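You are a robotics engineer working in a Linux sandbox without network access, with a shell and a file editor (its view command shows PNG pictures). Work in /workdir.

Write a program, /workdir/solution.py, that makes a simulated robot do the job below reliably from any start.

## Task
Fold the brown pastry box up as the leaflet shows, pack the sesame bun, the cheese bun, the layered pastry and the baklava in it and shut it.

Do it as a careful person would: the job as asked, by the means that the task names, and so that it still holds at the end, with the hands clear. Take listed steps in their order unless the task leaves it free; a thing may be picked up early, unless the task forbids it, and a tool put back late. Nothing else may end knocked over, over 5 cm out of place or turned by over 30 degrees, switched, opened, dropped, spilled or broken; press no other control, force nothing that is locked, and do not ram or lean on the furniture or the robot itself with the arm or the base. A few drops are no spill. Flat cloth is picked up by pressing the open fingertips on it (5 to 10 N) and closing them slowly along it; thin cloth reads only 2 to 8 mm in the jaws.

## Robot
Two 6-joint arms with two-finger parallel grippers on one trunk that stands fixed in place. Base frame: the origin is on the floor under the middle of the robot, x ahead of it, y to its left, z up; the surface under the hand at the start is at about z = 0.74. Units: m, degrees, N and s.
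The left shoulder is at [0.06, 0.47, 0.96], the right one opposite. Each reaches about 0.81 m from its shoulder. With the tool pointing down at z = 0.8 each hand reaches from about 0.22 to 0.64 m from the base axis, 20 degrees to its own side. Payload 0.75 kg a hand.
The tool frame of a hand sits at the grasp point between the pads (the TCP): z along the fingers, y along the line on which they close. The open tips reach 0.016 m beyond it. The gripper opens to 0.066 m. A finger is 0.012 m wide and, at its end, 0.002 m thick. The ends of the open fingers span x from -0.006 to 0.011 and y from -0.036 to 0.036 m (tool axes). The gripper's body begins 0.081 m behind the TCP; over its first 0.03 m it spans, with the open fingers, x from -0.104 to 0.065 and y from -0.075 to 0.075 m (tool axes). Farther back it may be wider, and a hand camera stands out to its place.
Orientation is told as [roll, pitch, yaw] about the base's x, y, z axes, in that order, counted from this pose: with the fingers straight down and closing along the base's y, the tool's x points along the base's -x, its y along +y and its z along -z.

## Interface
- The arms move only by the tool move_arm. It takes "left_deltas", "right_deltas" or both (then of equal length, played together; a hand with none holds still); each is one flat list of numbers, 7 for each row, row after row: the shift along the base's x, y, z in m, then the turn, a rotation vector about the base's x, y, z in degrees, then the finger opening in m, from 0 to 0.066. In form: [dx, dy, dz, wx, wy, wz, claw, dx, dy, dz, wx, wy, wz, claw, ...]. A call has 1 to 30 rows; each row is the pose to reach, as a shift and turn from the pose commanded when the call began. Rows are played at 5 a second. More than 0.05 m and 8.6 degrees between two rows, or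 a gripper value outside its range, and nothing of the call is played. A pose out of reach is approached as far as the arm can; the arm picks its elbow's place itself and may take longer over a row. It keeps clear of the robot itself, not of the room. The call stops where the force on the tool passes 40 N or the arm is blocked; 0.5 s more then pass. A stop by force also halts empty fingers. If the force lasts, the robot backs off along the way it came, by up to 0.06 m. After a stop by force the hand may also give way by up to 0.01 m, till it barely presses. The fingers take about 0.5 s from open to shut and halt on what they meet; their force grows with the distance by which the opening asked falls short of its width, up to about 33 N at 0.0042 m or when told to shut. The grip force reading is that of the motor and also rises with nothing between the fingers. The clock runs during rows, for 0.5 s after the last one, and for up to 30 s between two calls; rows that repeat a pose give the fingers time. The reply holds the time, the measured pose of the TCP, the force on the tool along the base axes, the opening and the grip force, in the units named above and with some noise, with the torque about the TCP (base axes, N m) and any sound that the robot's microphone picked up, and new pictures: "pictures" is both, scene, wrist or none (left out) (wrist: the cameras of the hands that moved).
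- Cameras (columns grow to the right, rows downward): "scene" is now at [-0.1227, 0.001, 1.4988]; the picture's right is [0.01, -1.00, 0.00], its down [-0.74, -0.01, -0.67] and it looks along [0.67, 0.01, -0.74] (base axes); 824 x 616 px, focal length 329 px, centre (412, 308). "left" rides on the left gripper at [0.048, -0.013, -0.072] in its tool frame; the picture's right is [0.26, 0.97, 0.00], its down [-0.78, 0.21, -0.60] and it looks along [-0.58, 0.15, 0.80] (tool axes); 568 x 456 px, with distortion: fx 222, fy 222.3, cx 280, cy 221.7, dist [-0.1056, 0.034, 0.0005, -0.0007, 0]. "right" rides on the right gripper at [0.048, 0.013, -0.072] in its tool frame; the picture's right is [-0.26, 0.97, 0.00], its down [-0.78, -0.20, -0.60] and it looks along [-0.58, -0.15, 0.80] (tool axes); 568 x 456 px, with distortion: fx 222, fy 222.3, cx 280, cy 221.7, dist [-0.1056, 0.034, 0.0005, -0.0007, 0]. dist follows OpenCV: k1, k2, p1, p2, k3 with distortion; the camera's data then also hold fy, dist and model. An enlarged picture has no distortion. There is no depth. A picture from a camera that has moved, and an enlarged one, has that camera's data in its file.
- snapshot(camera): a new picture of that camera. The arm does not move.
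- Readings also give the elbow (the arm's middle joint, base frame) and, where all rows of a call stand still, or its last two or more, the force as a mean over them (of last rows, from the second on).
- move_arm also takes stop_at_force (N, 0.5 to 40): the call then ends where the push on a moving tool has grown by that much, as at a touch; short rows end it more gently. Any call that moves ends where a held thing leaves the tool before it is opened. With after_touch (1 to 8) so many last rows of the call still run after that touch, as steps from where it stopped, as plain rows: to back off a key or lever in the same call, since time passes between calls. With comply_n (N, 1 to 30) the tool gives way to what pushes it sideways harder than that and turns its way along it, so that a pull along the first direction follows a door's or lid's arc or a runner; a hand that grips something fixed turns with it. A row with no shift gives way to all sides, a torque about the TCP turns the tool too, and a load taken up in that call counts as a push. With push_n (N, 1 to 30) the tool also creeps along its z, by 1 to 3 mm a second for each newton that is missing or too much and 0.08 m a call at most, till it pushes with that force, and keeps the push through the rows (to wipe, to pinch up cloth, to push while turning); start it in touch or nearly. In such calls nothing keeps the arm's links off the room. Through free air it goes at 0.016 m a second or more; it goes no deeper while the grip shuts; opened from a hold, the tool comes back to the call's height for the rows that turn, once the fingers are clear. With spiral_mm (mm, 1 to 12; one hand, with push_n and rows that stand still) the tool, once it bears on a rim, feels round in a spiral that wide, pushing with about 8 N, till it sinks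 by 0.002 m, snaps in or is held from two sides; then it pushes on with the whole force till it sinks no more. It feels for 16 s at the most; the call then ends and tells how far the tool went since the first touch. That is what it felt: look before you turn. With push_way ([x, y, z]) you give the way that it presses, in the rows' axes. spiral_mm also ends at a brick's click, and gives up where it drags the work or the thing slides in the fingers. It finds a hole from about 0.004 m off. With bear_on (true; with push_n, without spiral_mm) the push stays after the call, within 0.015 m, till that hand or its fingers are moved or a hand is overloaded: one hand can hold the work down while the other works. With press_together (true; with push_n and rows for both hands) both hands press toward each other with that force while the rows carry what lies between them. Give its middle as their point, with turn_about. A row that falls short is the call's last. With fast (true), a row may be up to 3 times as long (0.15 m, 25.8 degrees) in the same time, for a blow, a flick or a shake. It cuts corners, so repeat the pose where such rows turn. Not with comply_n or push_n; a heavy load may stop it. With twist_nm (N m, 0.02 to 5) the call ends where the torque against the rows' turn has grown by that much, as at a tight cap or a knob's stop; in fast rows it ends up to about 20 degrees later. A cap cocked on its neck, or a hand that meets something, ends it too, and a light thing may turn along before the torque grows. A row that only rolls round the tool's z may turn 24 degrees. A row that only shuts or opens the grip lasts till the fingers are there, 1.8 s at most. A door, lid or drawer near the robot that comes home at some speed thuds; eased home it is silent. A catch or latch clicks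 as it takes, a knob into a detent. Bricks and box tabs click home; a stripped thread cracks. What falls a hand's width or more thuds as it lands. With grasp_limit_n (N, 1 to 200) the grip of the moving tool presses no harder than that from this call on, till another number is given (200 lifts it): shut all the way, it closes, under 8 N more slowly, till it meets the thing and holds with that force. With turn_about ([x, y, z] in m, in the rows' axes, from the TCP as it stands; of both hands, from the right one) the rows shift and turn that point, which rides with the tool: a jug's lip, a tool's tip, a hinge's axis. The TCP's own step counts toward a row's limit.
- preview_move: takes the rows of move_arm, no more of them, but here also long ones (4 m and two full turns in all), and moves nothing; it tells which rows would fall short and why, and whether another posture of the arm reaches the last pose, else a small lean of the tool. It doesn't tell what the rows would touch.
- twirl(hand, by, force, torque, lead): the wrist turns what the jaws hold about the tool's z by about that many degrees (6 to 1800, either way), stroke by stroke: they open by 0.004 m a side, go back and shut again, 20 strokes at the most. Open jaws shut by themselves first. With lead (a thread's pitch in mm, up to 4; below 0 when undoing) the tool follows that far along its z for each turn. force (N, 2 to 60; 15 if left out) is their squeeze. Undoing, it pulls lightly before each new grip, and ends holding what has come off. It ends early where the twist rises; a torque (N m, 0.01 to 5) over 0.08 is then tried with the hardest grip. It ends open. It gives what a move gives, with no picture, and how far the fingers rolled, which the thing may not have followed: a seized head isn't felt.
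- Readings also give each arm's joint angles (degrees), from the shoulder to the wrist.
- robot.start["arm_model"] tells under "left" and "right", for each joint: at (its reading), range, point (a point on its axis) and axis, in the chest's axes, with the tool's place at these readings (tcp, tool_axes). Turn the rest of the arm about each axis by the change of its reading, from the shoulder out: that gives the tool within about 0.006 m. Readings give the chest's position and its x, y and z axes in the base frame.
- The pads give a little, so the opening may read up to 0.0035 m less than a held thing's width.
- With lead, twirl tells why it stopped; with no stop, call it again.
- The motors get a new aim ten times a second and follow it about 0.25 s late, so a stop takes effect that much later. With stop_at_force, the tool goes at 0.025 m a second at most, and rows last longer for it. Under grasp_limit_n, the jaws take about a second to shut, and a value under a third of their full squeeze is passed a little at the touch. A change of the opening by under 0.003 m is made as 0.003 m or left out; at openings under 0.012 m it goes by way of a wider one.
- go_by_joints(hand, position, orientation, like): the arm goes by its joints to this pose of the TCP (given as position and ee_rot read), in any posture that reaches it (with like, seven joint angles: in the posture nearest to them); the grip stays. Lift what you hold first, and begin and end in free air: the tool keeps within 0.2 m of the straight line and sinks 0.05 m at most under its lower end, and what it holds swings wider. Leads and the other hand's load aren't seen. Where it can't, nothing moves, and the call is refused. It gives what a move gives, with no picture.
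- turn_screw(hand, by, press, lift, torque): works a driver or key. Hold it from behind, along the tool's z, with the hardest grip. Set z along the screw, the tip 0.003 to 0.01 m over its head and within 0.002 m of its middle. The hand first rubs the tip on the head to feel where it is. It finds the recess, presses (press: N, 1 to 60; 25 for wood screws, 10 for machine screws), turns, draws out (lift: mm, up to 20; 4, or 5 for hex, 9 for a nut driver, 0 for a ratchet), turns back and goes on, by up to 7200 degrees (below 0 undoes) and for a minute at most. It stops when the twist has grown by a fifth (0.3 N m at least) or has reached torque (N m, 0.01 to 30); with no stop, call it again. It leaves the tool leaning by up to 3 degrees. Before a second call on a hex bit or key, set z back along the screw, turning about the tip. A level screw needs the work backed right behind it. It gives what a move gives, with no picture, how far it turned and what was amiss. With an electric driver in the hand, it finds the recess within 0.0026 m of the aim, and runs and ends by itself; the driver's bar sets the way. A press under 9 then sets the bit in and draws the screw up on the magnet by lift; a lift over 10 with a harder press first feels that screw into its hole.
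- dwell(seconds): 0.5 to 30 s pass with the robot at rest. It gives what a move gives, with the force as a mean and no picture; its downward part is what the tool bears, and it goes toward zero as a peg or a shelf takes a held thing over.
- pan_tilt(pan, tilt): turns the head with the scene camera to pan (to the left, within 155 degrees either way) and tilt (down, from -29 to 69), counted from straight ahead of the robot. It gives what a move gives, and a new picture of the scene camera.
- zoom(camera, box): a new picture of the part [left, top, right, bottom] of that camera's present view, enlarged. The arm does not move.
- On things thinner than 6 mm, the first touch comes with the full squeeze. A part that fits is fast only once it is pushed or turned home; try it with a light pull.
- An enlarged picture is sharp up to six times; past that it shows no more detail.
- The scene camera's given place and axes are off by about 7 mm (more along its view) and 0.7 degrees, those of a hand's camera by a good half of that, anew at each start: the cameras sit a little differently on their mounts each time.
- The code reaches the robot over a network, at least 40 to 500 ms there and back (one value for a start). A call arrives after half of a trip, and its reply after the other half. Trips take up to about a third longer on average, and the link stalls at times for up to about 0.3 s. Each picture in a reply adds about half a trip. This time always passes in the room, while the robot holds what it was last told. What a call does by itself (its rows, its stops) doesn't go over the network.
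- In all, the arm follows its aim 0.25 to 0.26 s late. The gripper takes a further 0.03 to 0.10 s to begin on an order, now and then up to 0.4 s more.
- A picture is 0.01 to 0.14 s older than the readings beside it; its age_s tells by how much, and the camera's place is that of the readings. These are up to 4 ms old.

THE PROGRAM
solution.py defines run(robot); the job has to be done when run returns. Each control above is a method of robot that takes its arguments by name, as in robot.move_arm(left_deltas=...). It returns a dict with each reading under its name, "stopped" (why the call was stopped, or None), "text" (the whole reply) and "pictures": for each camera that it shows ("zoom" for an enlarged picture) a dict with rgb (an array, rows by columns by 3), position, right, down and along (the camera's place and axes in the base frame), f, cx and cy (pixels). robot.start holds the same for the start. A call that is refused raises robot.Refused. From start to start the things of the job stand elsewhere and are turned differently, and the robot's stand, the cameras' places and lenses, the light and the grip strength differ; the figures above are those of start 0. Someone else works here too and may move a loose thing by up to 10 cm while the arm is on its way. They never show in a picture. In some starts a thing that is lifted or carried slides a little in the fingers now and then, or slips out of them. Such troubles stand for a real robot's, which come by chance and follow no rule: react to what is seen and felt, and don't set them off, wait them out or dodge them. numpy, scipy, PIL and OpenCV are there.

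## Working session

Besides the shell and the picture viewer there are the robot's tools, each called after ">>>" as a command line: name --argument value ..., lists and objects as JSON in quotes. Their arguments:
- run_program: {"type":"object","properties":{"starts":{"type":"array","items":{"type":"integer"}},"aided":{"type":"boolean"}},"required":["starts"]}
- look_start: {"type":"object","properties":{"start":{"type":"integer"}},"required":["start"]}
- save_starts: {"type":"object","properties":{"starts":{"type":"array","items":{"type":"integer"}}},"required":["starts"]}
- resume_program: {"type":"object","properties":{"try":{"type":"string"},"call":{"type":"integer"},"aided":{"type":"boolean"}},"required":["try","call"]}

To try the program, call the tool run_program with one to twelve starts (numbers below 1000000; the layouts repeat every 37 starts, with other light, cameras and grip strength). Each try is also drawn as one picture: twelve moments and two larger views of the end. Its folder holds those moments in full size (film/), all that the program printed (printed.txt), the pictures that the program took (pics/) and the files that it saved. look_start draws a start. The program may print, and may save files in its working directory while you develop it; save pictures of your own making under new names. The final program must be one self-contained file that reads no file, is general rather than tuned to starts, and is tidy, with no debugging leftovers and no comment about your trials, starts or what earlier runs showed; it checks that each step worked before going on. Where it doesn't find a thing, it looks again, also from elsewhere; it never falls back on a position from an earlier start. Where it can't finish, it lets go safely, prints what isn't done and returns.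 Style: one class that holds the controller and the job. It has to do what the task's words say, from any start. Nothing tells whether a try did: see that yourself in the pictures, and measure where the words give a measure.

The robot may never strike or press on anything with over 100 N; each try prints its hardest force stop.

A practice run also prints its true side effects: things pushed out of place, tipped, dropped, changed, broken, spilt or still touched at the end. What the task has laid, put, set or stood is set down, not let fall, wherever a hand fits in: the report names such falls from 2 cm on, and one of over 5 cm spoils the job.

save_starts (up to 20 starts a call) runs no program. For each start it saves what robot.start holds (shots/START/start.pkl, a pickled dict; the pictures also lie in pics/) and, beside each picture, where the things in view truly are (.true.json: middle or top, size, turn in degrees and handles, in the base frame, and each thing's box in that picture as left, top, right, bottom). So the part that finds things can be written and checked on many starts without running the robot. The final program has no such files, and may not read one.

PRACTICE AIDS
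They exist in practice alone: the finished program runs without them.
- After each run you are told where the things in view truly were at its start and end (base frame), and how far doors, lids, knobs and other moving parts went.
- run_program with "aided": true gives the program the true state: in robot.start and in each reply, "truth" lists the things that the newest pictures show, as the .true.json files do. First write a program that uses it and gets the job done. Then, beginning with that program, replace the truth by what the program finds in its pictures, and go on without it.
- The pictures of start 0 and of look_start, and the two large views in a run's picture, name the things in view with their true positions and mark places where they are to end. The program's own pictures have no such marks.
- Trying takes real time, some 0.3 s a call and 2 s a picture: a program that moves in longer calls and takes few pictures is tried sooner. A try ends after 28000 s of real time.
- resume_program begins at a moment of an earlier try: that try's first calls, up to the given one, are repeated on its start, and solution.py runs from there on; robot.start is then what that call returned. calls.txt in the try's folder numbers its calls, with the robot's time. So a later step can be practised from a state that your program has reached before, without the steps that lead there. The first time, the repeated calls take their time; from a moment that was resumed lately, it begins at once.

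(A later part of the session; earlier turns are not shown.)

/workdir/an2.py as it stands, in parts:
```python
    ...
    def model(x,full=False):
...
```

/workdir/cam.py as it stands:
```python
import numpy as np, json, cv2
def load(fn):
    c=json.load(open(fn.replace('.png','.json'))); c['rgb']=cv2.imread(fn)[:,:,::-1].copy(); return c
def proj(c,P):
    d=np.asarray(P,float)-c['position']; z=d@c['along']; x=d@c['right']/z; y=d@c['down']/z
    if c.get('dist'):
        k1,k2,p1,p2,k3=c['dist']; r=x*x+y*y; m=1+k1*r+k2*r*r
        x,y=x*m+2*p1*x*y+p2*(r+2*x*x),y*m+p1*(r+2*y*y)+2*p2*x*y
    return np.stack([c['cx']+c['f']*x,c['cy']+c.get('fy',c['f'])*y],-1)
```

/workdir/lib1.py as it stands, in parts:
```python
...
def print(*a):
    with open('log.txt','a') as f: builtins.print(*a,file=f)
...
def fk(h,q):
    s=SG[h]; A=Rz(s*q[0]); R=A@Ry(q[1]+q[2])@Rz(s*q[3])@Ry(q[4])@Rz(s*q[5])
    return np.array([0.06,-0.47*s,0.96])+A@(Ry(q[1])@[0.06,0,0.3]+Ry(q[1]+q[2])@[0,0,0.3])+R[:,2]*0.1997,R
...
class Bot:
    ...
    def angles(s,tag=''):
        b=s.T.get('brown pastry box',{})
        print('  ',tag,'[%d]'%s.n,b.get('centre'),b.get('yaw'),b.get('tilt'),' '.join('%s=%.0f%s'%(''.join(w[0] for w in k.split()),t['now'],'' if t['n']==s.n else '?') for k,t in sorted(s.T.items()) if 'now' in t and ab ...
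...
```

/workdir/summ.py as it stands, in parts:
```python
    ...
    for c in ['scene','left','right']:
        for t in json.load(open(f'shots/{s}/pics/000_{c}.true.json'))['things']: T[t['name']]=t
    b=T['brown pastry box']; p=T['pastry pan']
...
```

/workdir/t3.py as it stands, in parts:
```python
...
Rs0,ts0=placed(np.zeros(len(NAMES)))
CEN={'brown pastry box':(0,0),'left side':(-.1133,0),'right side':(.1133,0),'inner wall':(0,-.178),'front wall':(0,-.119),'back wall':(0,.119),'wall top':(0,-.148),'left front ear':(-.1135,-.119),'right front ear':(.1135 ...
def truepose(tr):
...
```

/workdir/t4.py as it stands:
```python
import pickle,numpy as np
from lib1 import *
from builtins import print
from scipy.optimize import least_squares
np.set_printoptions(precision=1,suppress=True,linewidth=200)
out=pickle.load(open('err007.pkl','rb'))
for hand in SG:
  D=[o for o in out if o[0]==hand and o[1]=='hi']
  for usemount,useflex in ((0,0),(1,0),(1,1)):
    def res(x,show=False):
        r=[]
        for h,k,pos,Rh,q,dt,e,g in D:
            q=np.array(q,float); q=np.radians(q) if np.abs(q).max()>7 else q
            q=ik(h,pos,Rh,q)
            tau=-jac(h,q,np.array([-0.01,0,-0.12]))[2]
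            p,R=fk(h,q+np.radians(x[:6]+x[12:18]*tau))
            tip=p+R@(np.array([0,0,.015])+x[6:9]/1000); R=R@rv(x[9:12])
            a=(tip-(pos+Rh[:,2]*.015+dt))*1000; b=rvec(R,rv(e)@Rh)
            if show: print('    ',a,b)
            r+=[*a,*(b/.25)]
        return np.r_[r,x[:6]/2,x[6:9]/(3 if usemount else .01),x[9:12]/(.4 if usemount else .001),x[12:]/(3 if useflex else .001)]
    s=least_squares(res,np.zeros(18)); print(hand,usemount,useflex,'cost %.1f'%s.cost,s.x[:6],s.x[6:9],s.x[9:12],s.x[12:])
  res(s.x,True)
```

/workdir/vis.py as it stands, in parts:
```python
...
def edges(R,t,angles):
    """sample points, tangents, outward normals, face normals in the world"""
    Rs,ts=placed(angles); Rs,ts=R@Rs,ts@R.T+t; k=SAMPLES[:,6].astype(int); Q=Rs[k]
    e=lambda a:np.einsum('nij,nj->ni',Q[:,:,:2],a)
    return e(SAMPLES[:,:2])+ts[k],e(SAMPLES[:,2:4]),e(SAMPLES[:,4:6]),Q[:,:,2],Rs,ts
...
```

```bash
cd /workdir; mkdir -p src
cat > src/a_math.py <<'E'
"""Folds the pastry box as its leaflet shows, packs the four pastries and shuts the lid.

The hands and cameras are first calibrated on the flat blank. After that a hinged model of the box is
fitted to the pictures after every step, and all motions are laid out in the box's frame: origin in the
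middle of its floor, Y toward the lid, X toward the far side wall. Units are m, N and degrees; only
joint angles are in radians.
"""
from types import SimpleNamespace

import cv2
import numpy as np
from scipy.optimize import least_squares
from scipy.spatial.transform import Rotation

LEFT, RIGHT, SCENE = "left", "right", "scene"
MIRROR = {LEFT: -1, RIGHT: 1}
X, Y, Z = np.eye(3)
NONE = np.zeros(3)
TABLE = 0.74


# ---------------------------------------------------------------- geometry

def vec(*values):
    return np.array(values, float)


def unit(v):
    return np.asarray(v, float) / np.linalg.norm(v)


def cos_sin(degrees):
    return np.cos(np.radians(degrees)), np.sin(np.radians(degrees))


def turn(rotvec):
    return Rotation.from_rotvec(rotvec, degrees=True).as_matrix()


def turn_between(to, start):
    return Rotation.from_matrix(to @ start.T).as_rotvec(degrees=True)


def about_y(a):
    return np.array([[np.cos(a), 0, np.sin(a)], [0, 1, 0], [-np.sin(a), 0, np.cos(a)]])


def about_z(a):
    return np.array([[np.cos(a), -np.sin(a), 0], [np.sin(a), np.cos(a), 0], [0, 0, 1]])


def tool_axes(along, closing):
    """Tool orientation with the fingers along one direction and closing as nearly as can be along another."""
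    z = unit(along)
    y = unit(closing - z * (closing @ z))
    return np.column_stack([np.cross(y, z), y, z])


def rigid(R, p):
    T = np.eye(4)
    T[:3, :3], T[:3, 3] = R, p
    return T


def nudge(six):
    """Rigid motion given as a shift and a rotation vector."""
    return rigid(turn(six[3:]), six[:3])


def flat_pose(x, y, yaw):
    return rigid(turn(yaw * Z), vec(x, y, TABLE))


def apply(T, points):
    return points @ T[:3, :3].T + T[:3, 3]


# ---------------------------------------------------------------- arm model

TOOL_DOWN = np.diag([-1.0, 1.0, -1.0])
UPPER_ARM, FOREARM, WRIST_TO_TCP = vec(0.06, 0, 0.3), 0.3, 0.1997
JOINT_RANGE = np.radians([[-175, 175], [-104, 70], [2, 178], [-175, 175], [-105, 126], [-175, 175]])
JOINT_FRICTION = np.radians([0.25, 0.6, 0.46, 0.14, 0.14, 0.33])    # lag behind the command
JOINT_SAG = np.radians([0, 2.5, 1.75, 5.5, 4.5, 0])                 # per metre of the hand's lever
JOINT_STIFFNESS = vec(70, 250, 200, 60, 90, 10)                     # N m per radian
TIP_X, TIP_Z, TIP_HALF_WIDTH, TIP_THICKNESS = 0.003, 0.015, 0.005, 0.002
FULL_GAP = 0.066


def shoulder(hand):
    return vec(0.06, -0.47 * MIRROR[hand], 0.96)


def forward(hand, q):
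    """TCP position and orientation at the given joint angles."""
    m = MIRROR[hand]
    waist = about_z(m * q[0])
    forearm = waist @ about_y(q[1] + q[2])
    R = forearm @ about_z(m * q[3]) @ about_y(q[4]) @ about_z(m * q[5])
    return shoulder(hand) + waist @ about_y(q[1]) @ UPPER_ARM + forearm[:, 2] * FOREARM + R[:, 2] * WRIST_TO_TCP, R


def inverse(hand, p, R, near=None):
    """Joint angles for a TCP pose, with the wrist as near as can be to a given posture; None if out of reach."""
    m = MIRROR[hand]
    wrist = p - R[:, 2] * WRIST_TO_TCP - shoulder(hand)
    upper, kink = np.linalg.norm(UPPER_ARM), np.arctan2(UPPER_ARM[0], UPPER_ARM[2])
    if np.linalg.norm(wrist) > upper + FOREARM:
        return None
    waist = np.arctan2(wrist[1], wrist[0])
    elbow = np.arccos((wrist @ wrist - upper ** 2 - FOREARM ** 2) / (2 * upper * FOREARM))
    pitch = np.arctan2(np.hypot(*wrist[:2]), wrist[2])
    pitch -= np.arctan2(FOREARM * np.sin(elbow), upper + FOREARM * np.cos(elbow))
    M = (about_z(waist) @ about_y(pitch + elbow)).T @ R
    q = vec(m * waist, pitch - kink, elbow + kink, m * np.arctan2(M[1, 2], M[0, 2]),
            np.arccos(np.clip(M[2, 2], -1, 1)), m * np.arctan2(M[2, 1], -M[2, 0]))
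    if near is None:
        return q
    flipped = q + [0, 0, 0, np.pi, -2 * q[4], np.pi]
    options = [near + (c - near + np.pi) % (2 * np.pi) - np.pi for c in (q, flipped)]
    return min(options, key=lambda c: np.abs(c - near).sum())


def jacobian(hand, q, point):
    """Velocity of a point of the tool for each joint."""
    m = MIRROR[hand]
    waist = about_z(m * q[0])
    forearm = waist @ about_y(q[1] + q[2])
    p, R = forward(hand, q)
    base, wrist = shoulder(hand), p - R[:, 2] * WRIST_TO_TCP
    axes = [m * Z, waist[:, 1], waist[:, 1], m * forearm[:, 2], (forearm @ about_z(m * q[3]))[:, 1], m * R[:, 2]]
    pivots = [base, base, wrist - forearm[:, 2] * FOREARM, wrist, wrist, wrist]
    return np.cross(axes, p + R @ point - np.array(pivots)).T


def sag(hand, q):
    return -JOINT_SAG * jacobian(hand, q, vec(-0.01, 0, -0.12))[2]


# ---------------------------------------------------------------- box model

CARD = 0.003
SIDE_X, END_Y, EAR_Y, WALL = 0.0865, 0.0915, 0.0884, 0.053
LID_X, LID_START, LID_END = 0.083, 0.1445, 0.319
(FLOOR, FRONT, TOP, INNER, BACK, LID, FLAP), PANEL_COUNT = range(7), 15
SIDE, WING = {1: 7, -1: 8}, {1: 9, -1: 10}
EAR = {(1, -1): 11, (1, 1): 12, (-1, -1): 13, (-1, 1): 14}


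def blank_panels():
    """For each panel: its parent, a point on its crease, the way it extends from there and its outline."""
    def mirrored(half):
        return half + [(-x, y) for x, y in half[::-1]]

    panels = {
        FLOOR: (None, (0, 0), (0, 0), mirrored([(SIDE_X, -END_Y), (SIDE_X, END_Y)])),
        FRONT: (FLOOR, (0, -END_Y), (0, -1), mirrored([(0.088, -END_Y), (0.088, -0.1445)])),
        TOP: (FRONT, (0, -0.1445), (0, -1), mirrored([(0.0845, -0.1445), (0.0845, -0.152)])),
        INNER: (TOP, (0, -0.152), (0, -1), mirrored([(0.0845, -0.152), (0.0815, -0.2035), (0.065, -0.2035),
                                                    (0.0635, -0.2065), (0.0325, -0.2065), (0.031, -0.2035)])),
        BACK: (FLOOR, (0, END_Y), (0, 1), mirrored([(0.087, END_Y), (0.087, LID_START)])),
        LID: (BACK, (0, LID_START), (0, 1), mirrored([(LID_X, LID_START), (LID_X, LID_END)])),
        FLAP: (LID, (0, LID_END), (0, 1), mirrored([(0.0785, LID_END), (0.0665, 0.365)]))}
    side = [(SIDE_X, -EAR_Y), (0.14, -EAR_Y), (0.14, EAR_Y), (SIDE_X, EAR_Y)]
    wing = [(LID_X, 0.1513), (0.091, 0.153), (0.101, 0.16), (0.111, 0.17), (0.12, 0.184), (0.129, 0.201),
            (0.129, 0.2955), (LID_X, 0.313)]
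    ear = [(0.0905, EAR_Y), (0.1385, EAR_Y), (0.1385, 0.129), (0.1295, 0.149), (0.0905, 0.149)]
    for e in (1, -1):
        panels[SIDE[e]] = (FLOOR, (e * SIDE_X, 0), (e, 0), [(e * x, y) for x, y in side])
        panels[WING[e]] = (LID, (e * LID_X, 0), (e, 0), [(e * x, y) for x, y in wing])
        for f in (1, -1):
            panels[EAR[e, f]] = (SIDE[e], (0, f * EAR_Y), (0, f), [(e * x, f * y) for x, y in ear])
    return [panels[i] for i in range(PANEL_COUNT)]


PANELS = blank_panels()
SLOTS = [[(e * x, y) for x, y in ((0.03, -0.0872), (0.0665, -0.0872), (0.0665, -0.0832), (0.03, -0.0832))]
         for e in (1, -1)]
OUTLINES = [(i, panel[3]) for i, panel in enumerate(PANELS)] + [(-1, slot) for slot in SLOTS]
MAP_CORNER, MAP_SCALE = vec(-0.175, -0.25), 2000


def panel_map():
    labels = np.full((1300, 700), -1, np.int16)
    for i, outline in OUTLINES:
        corners = np.round((np.array(outline) - MAP_CORNER) * MAP_SCALE * 16 - 8).astype(np.int32)
        cv2.fillPoly(labels, [corners], i, shift=4)
    return labels


PANEL_MAP = panel_map()


def panel_at(xy):
    """The panel at points of the flat blank, -1 beside it."""
    cell = ((xy - MAP_CORNER) * MAP_SCALE).astype(int)
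    return PANEL_MAP[np.clip(cell[..., 1], 0, 1299), np.clip(cell[..., 0], 0, 699)]


def edge_samples():
    """Points along all cuts and creases of the blank."""
    rows = []
    for i, outline in OUTLINES:
        i, outline = max(i, FLOOR), np.array(outline)
        for a, b in zip(outline, np.roll(outline, -1, 0)):
            count, along = int(np.linalg.norm(b - a) / 0.005), unit(b - a)
            for share in (np.arange(count) + 0.5) / max(count, 1):
                p, out = a + (b - a) * share, vec(along[1], -along[0])
                out = out if panel_at(p - out * 0.001) == i else -out
                beyond = panel_at(p + out * 0.0007)
                if beyond < 0 or beyond == PANELS[i][0]:
                    rows.append((*p, *along, *out, i, beyond >= 0))
    rows = np.array(rows)
    return SimpleNamespace(at=rows[:, :2], along=rows[:, 2:4], out=rows[:, 4:6], panel=rows[:, 6].astype(int),
                           crease=rows[:, 7] > 0)


EDGES = edge_samples()


def panel_poses(pose, folds):
    """For each panel the motion that takes its place in the flat blank (mid-card) to its present one."""
    poses = [pose @ rigid(np.eye(3), Z * CARD / 2)]
    for (parent, crease, way, _), angle in zip(PANELS[1:], folds[1:]):
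        crease, way, (c, s) = vec(*crease, 0), vec(*way, 0), cos_sin(angle)
        R = np.eye(3) + (c - 1) * (np.outer(way, way) + np.outer(Z, Z)) + s * (np.outer(Z, way) - np.outer(way, Z))
        poses.append(poses[parent] @ rigid(R, crease - R @ crease))
    return np.array(poses)


# ---------------------------------------------------------------- pictures

def make_view(picture):
    """A picture with its camera as the robot tells it, made ready for finding edges."""
    u, _, v = np.linalg.svd(np.array([picture["right"], picture["down"], picture["along"]], float).T)
    told = rigid(u @ v, picture["position"])
    rgb = np.ascontiguousarray(picture["rgb"][..., :3])
    red, blue = rgb[..., 0].astype(int), rgb[..., 2].astype(int)
    robot = ((red < 50) | ((red - blue < 18) & (red < 130))).astype(np.uint8)
    robot = cv2.dilate(cv2.morphologyEx(robot, cv2.MORPH_OPEN, np.ones((7, 7), np.uint8)), np.ones((9, 9), np.uint8))
    lens = picture.get("dist")
    return SimpleNamespace(
        told=told, pose=told, rgb=rgb, hidden=robot.astype(np.float32),
        focal=vec(picture["f"], picture.get("fy") or picture["f"]), centre=vec(picture["cx"], picture["cy"]) - 0.5,
        lens=np.zeros(5) if lens is None else np.array(lens, float),
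        log=np.log(cv2.GaussianBlur(rgb.astype(np.float32), (0, 0), 0.8) + 12))


def project(view, points):
    d = (points - view.pose[:3, 3]) @ view.pose[:3, :3]
    depth = np.maximum(d[..., 2], 1e-3)
    x, y = d[..., 0] / depth, d[..., 1] / depth
    r = np.minimum(x * x + y * y, 4.0)
    k1, k2, p1, p2, k3 = view.lens
    radial = 1 + r * (k1 + r * (k2 + r * k3))
    bent = [x * radial + 2 * p1 * x * y + p2 * (r + 2 * x * x), y * radial + p1 * (r + 2 * y * y) + 2 * p2 * x * y]
    return np.stack(bent, -1) * view.focal + view.centre


def sample(image, pixels, outside=0):
    pixels = pixels.astype(np.float32)
    return cv2.remap(image, pixels[..., 0], pixels[..., 1], cv2.INTER_LINEAR,
                     borderMode=cv2.BORDER_CONSTANT, borderValue=outside)


def edge_points(view, poses):
    """Both corners of each card edge as the view shows them, and the edge's direction."""
    T = poses[EDGES.panel]
    at, along, out = (np.einsum("nij,nj->ni", T[:, :3, :2], a) for a in (EDGES.at, EDGES.along, EDGES.out))
    at = at + T[:, :3, 3]
    to_eye = view.pose[:3, 3] - at
    face = T[:, :3, 2] * np.sign((T[:, :3, 2] * to_eye).sum(1))[:, None] * CARD / 2
    return at + face, np.where(((out * to_eye).sum(1) > 0)[:, None], at - face, at + face), along


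def in_sight(view, poses, points):
    """Which edge points lie before the camera with no other panel in between."""
    eye = view.pose[:3, 3]
    seen = (points - eye) @ view.pose[:3, 2] > 0.02
    for i, T in enumerate(poses):
        a, b = (points - T[:3, 3]) @ T[:3, :3], (eye - T[:3, 3]) @ T[:3, :3]
        share = a[:, 2] / (a[:, 2] - b[2] + 1e-12)
        crossing = a[:, :2] + (b[:2] - a[:, :2]) * np.clip(share, 0, 1)[:, None]
        seen &= ~((EDGES.panel != i) & (share > 0) & (share < 1) & (np.abs(a[:, 2]) > 0.002) & (panel_at(crossing) == i))
    return seen


def edge_contrast(view, pose, folds, reach):
    """Contrast of the picture at each pixel offset across each visible edge point of the model."""
    poses = panel_poses(pose, folds)
    near, far, along = edge_points(view, poses)
    a, b = project(view, near), project(view, far)
    use = in_sight(view, poses, near) & (~EDGES.crease | (np.abs(folds[EDGES.panel]) > 25))
    index = np.flatnonzero(use & (sample(view.hidden, a[None], 1)[0] < 0.01))
    a, b = a[index], b[index]
    if not len(index):
        return index, a, a, np.zeros((0, 2 * reach + 1))
    tangent = project(view, near[index] + along[index] * 0.002) - a
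    length = np.linalg.norm(tangent, axis=1, keepdims=True) + 1e-9
    normal = tangent[:, ::-1] * (1, -1) / length
    tangent *= np.minimum(1, 4 / length)
    contrast = 0
    for corner in (a, b):
        pixels = corner[:, None] + normal[:, None] * np.arange(-reach - 1, reach + 2.0)[:, None]
        strip = np.mean([sample(view.log, pixels + tangent[:, None] * k) for k in (-1, -0.5, 0, 0.5, 1)], 0)
        step = strip[:, 2:] - strip[:, :-2]
        grey = step.mean(2)
        strength = np.sqrt(grey ** 2 + 4 * ((step - grey[..., None]) ** 2).sum(2))
        contrast = contrast + np.where(sample(view.hidden, pixels, 1)[:, 1:-1] > 0.01, 0, strength) / 2
    return index, a, normal, contrast


def fit_box(views, pose, folds, spread, free=(), fold_spread=20, reaches=(12, 8, 5, 3, 3)):
    """Draws the model onto the edges in the pictures by moving the box and turning the creases in free."""
    free = list(free)
    prior = np.r_[spread, [fold_spread] * len(free)] ** -2.0
    x, information = np.zeros(len(prior)), np.diag(prior)
    hit, panel = np.zeros(0), np.zeros(0, int)

    def state(x):
        turned = folds.copy()
        turned[free] += x[6:]
        return rigid(turn(x[3:6]) @ pose[:3, :3], pose[:3, 3] + x[:3]), turned

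    steps = np.r_[[1e-4] * 3, [0.02] * 3, [0.1] * len(free)]
    for reach in reaches:
        varied = [panel_poses(*state(x + step)) for step in np.diag(steps)]
        offsets, found = np.arange(-reach, reach + 1.0), []
        for view in views:
            index, a, normal, contrast = edge_contrast(view, *state(x), reach)
            merit = np.minimum(contrast, 0.3) * np.exp(-0.6 * (offsets / reach) ** 2) + contrast * 1e-3
            best = np.clip(merit.argmax(1), 1, 2 * reach - 1)
            before, peak, after = (contrast[np.arange(len(index)), best + k] for k in (-1, 0, 1))
            miss = offsets[best] + np.clip((before - after) / np.minimum(before - 2 * peak + after, -1e-6) / 2, -0.5, 0.5)
            slopes = [((project(view, edge_points(view, p)[0][index]) - a) * normal).sum(1) for p in varied]
            found.append((np.array(slopes).T / steps, miss, np.clip((peak - 0.025) / 0.08, 0, 1), EDGES.panel[index]))
        J, miss, trust, panel = (np.concatenate(column) for column in zip(*found))
        change = np.zeros(len(x))
        for slack in (reach, reach / 2, reach / 3, reach / 3):
            weight = 0.25 * trust / (1 + ((miss - J @ change) / max(slack, 1)) ** 2) ** 2
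            information = J.T @ (J * weight[:, None]) + np.diag(prior)
            change = np.linalg.solve(information, J.T @ (weight * miss) - prior * x)
        x = x + change
        hit = trust * (np.abs(miss - J @ change) < 1.5)
    fitted_pose, fitted_folds = state(x)
    return SimpleNamespace(pose=fitted_pose, folds=fitted_folds, covariance=np.linalg.inv(information),
                           hits=hit.sum(), quality=hit.sum() / max(len(hit), 20),
                           panel_hits=np.bincount(panel, hit, PANEL_COUNT),
                           panel_points=np.bincount(panel, minlength=PANEL_COUNT))


def top_view(view, image, xs, ys, height=0.0):
    """The image as seen from straight above, rows along x and columns along y."""
    x, y = np.meshgrid(xs, ys, indexing="ij")
    return sample(image, project(view, np.stack([x, y, np.full(x.shape, TABLE + height)], -1)))


def blank_candidates(view):
    """Places and turns at which the flat blank's shape best covers what is yellower than the table."""
    cell = 0.004
    xs, ys = np.arange(-0.2, 1.2, cell), np.arange(-0.8, 1.0, cell)
    red, green, blue = np.moveaxis(top_view(view, cv2.blur(view.rgb, (3, 3)), xs, ys).astype(np.float32) + 1, -1, 0)
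    warm = (red > 70) & (blue < 0.8 * red)
    hue = (green - blue) / np.maximum(red - blue, 1)
    yellow = np.where(warm, np.clip((hue - np.median(hue[warm])) / 0.15, -0.5, 1), np.where(red > 70, -0.5, 0.1))
    u, v = np.meshgrid(*[np.arange(-100, 101) * cell] * 2, indexing="ij")
    found = []
    for yaw in range(-180, 180, 3):
        inside = (panel_at(np.stack([u, v], -1) @ turn(yaw * Z)[:2, :2]) >= 0).astype(np.float32)
        rim = cv2.dilate(inside, np.ones((13, 13), np.uint8)) - inside
        score = cv2.matchTemplate(yellow.astype(np.float32), inside - rim, cv2.TM_CCORR)
        i, j = np.unravel_index(score.argmax(), score.shape)
        found.append((score[i, j], xs[i + 100], ys[j + 100], yaw))
    return [flat_pose(*place) for _, *place in sorted(found, reverse=True)[:4]]
E
cat > t5.py <<'E'
import sys; sys.path.insert(0,'src')
from a_math import *
import cam,json,time,glob
ims=[]
for s in range(20):
    fn=glob.glob(f'shots/{s}/pics/*scene.png')[0]; v=make_view(cam.load(fn)); tr=json.load(open(fn.replace('.png','.true.json')))
    tr=tr if isinstance(tr,list) else tr.get('things',tr); b=[t for t in tr if t['name']=='brown pastry box'][0]
    t0=time.time(); C=blank_candidates(v); f=max((fit_box([v],c,np.zeros(15),[.01,.01,1e-4,.01,.01,3],reaches=(6,4,3,3)) for c in C),key=lambda f:f.hits)
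    yaw=turn_between(f.pose[:3,:3],np.eye(3))[2]
    print(s,b['centre'],b['yaw'],np.round((f.pose[:2,3]-b['centre'][:2])*1000),'%.1f q %.2f hits %d  %.1fs'%(yaw,f.quality,f.hits,time.time()-t0))
    ims.append(top_view(v,v.rgb,np.arange(.9,.15,-.0022),np.arange(.65,-.5,-.0028))[:,:,::-1].copy()); cv2.putText(ims[-1],str(s),(5,25),0,.9,(0,0,255),2)
cv2.imwrite('m.png',np.vstack([np.hstack(ims[i:i+5]) for i in range(0,20,5)]))
E
python3 t5.py
```

```text
0 [0.399, 0.134, 0.741] 0.0 [ 6. 13.] 0.9 q 0.96 hits 413  0.7s
1 [0.452, 0.129, 0.741] -12.0 [ 1. -3.] -12.6 q 0.66 hits 245  0.7s
2 [0.34, 0.149, 0.741] -10.0 [19.  6.] -9.4 q 0.78 hits 303  0.8s
3 [0.373, 0.034, 0.741] -3.0 [ 2. -0.] -2.8 q 0.83 hits 303  0.8s
4 [0.313, 0.151, 0.741] -29.0 [-16. -19.] -28.9 q 0.46 hits 150  0.8s
5 [0.357, 0.152, 0.741] 4.0 [-12. -10.] 3.5 q 0.75 hits 270  0.8s
6 [0.328, 0.223, 0.741] 7.0 [11. -6.] 7.3 q 0.95 hits 289  0.8s
7 [0.502, 0.209, 0.741] 5.0 [-3. -3.] 5.9 q 0.94 hits 355  0.7s
8 [0.357, 0.08, 0.741] -9.0 [11. 19.] -9.3 q 0.82 hits 297  0.8s
9 [0.442, 0.266, 0.741] 16.0 [-2. -3.] 15.5 q 0.83 hits 374  0.8s
10 [0.405, 0.191, 0.741] -6.0 [ 3. -4.] -5.4 q 0.93 hits 420  0.7s
11 [0.322, 0.151, 0.741] 19.0 [ 1. -6.] 18.1 q 0.93 hits 274  0.7s
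12 [0.358, 0.095, 0.741] 25.0 [-4. -6.] 24.7 q 0.81 hits 266  0.8s
13 [0.521, 0.216, 0.741] 9.0 [4. 9.] 9.4 q 0.92 hits 366  0.8s
14 [0.384, 0.146, 0.741] 28.0 [-13.   4.] 29.6 q 0.83 hits 303  0.8s
15 [0.415, 0.09, 0.741] 30.0 [ 7. -5.] 30.6 q 0.95 hits 358  0.7s
16 [0.282, 0.054, 0.741] 11.0 [4. 6.] 11.6 q 0.88 hits 224  0.7s
17 [0.344, 0.017, 0.741] -29.0 [ 8. 10.] -29.2 q 0.98 hits 315  0.7s
18 [0.267, 0.122, 0.741] -8.0 [ 61. 162.] 174.8 q 0.40 hits 127  0.7s
19 [0.419, 0.117, 0.741] 35.0 [-1.  8.] 35.6 q 0.93 hits 329  0.7s
```

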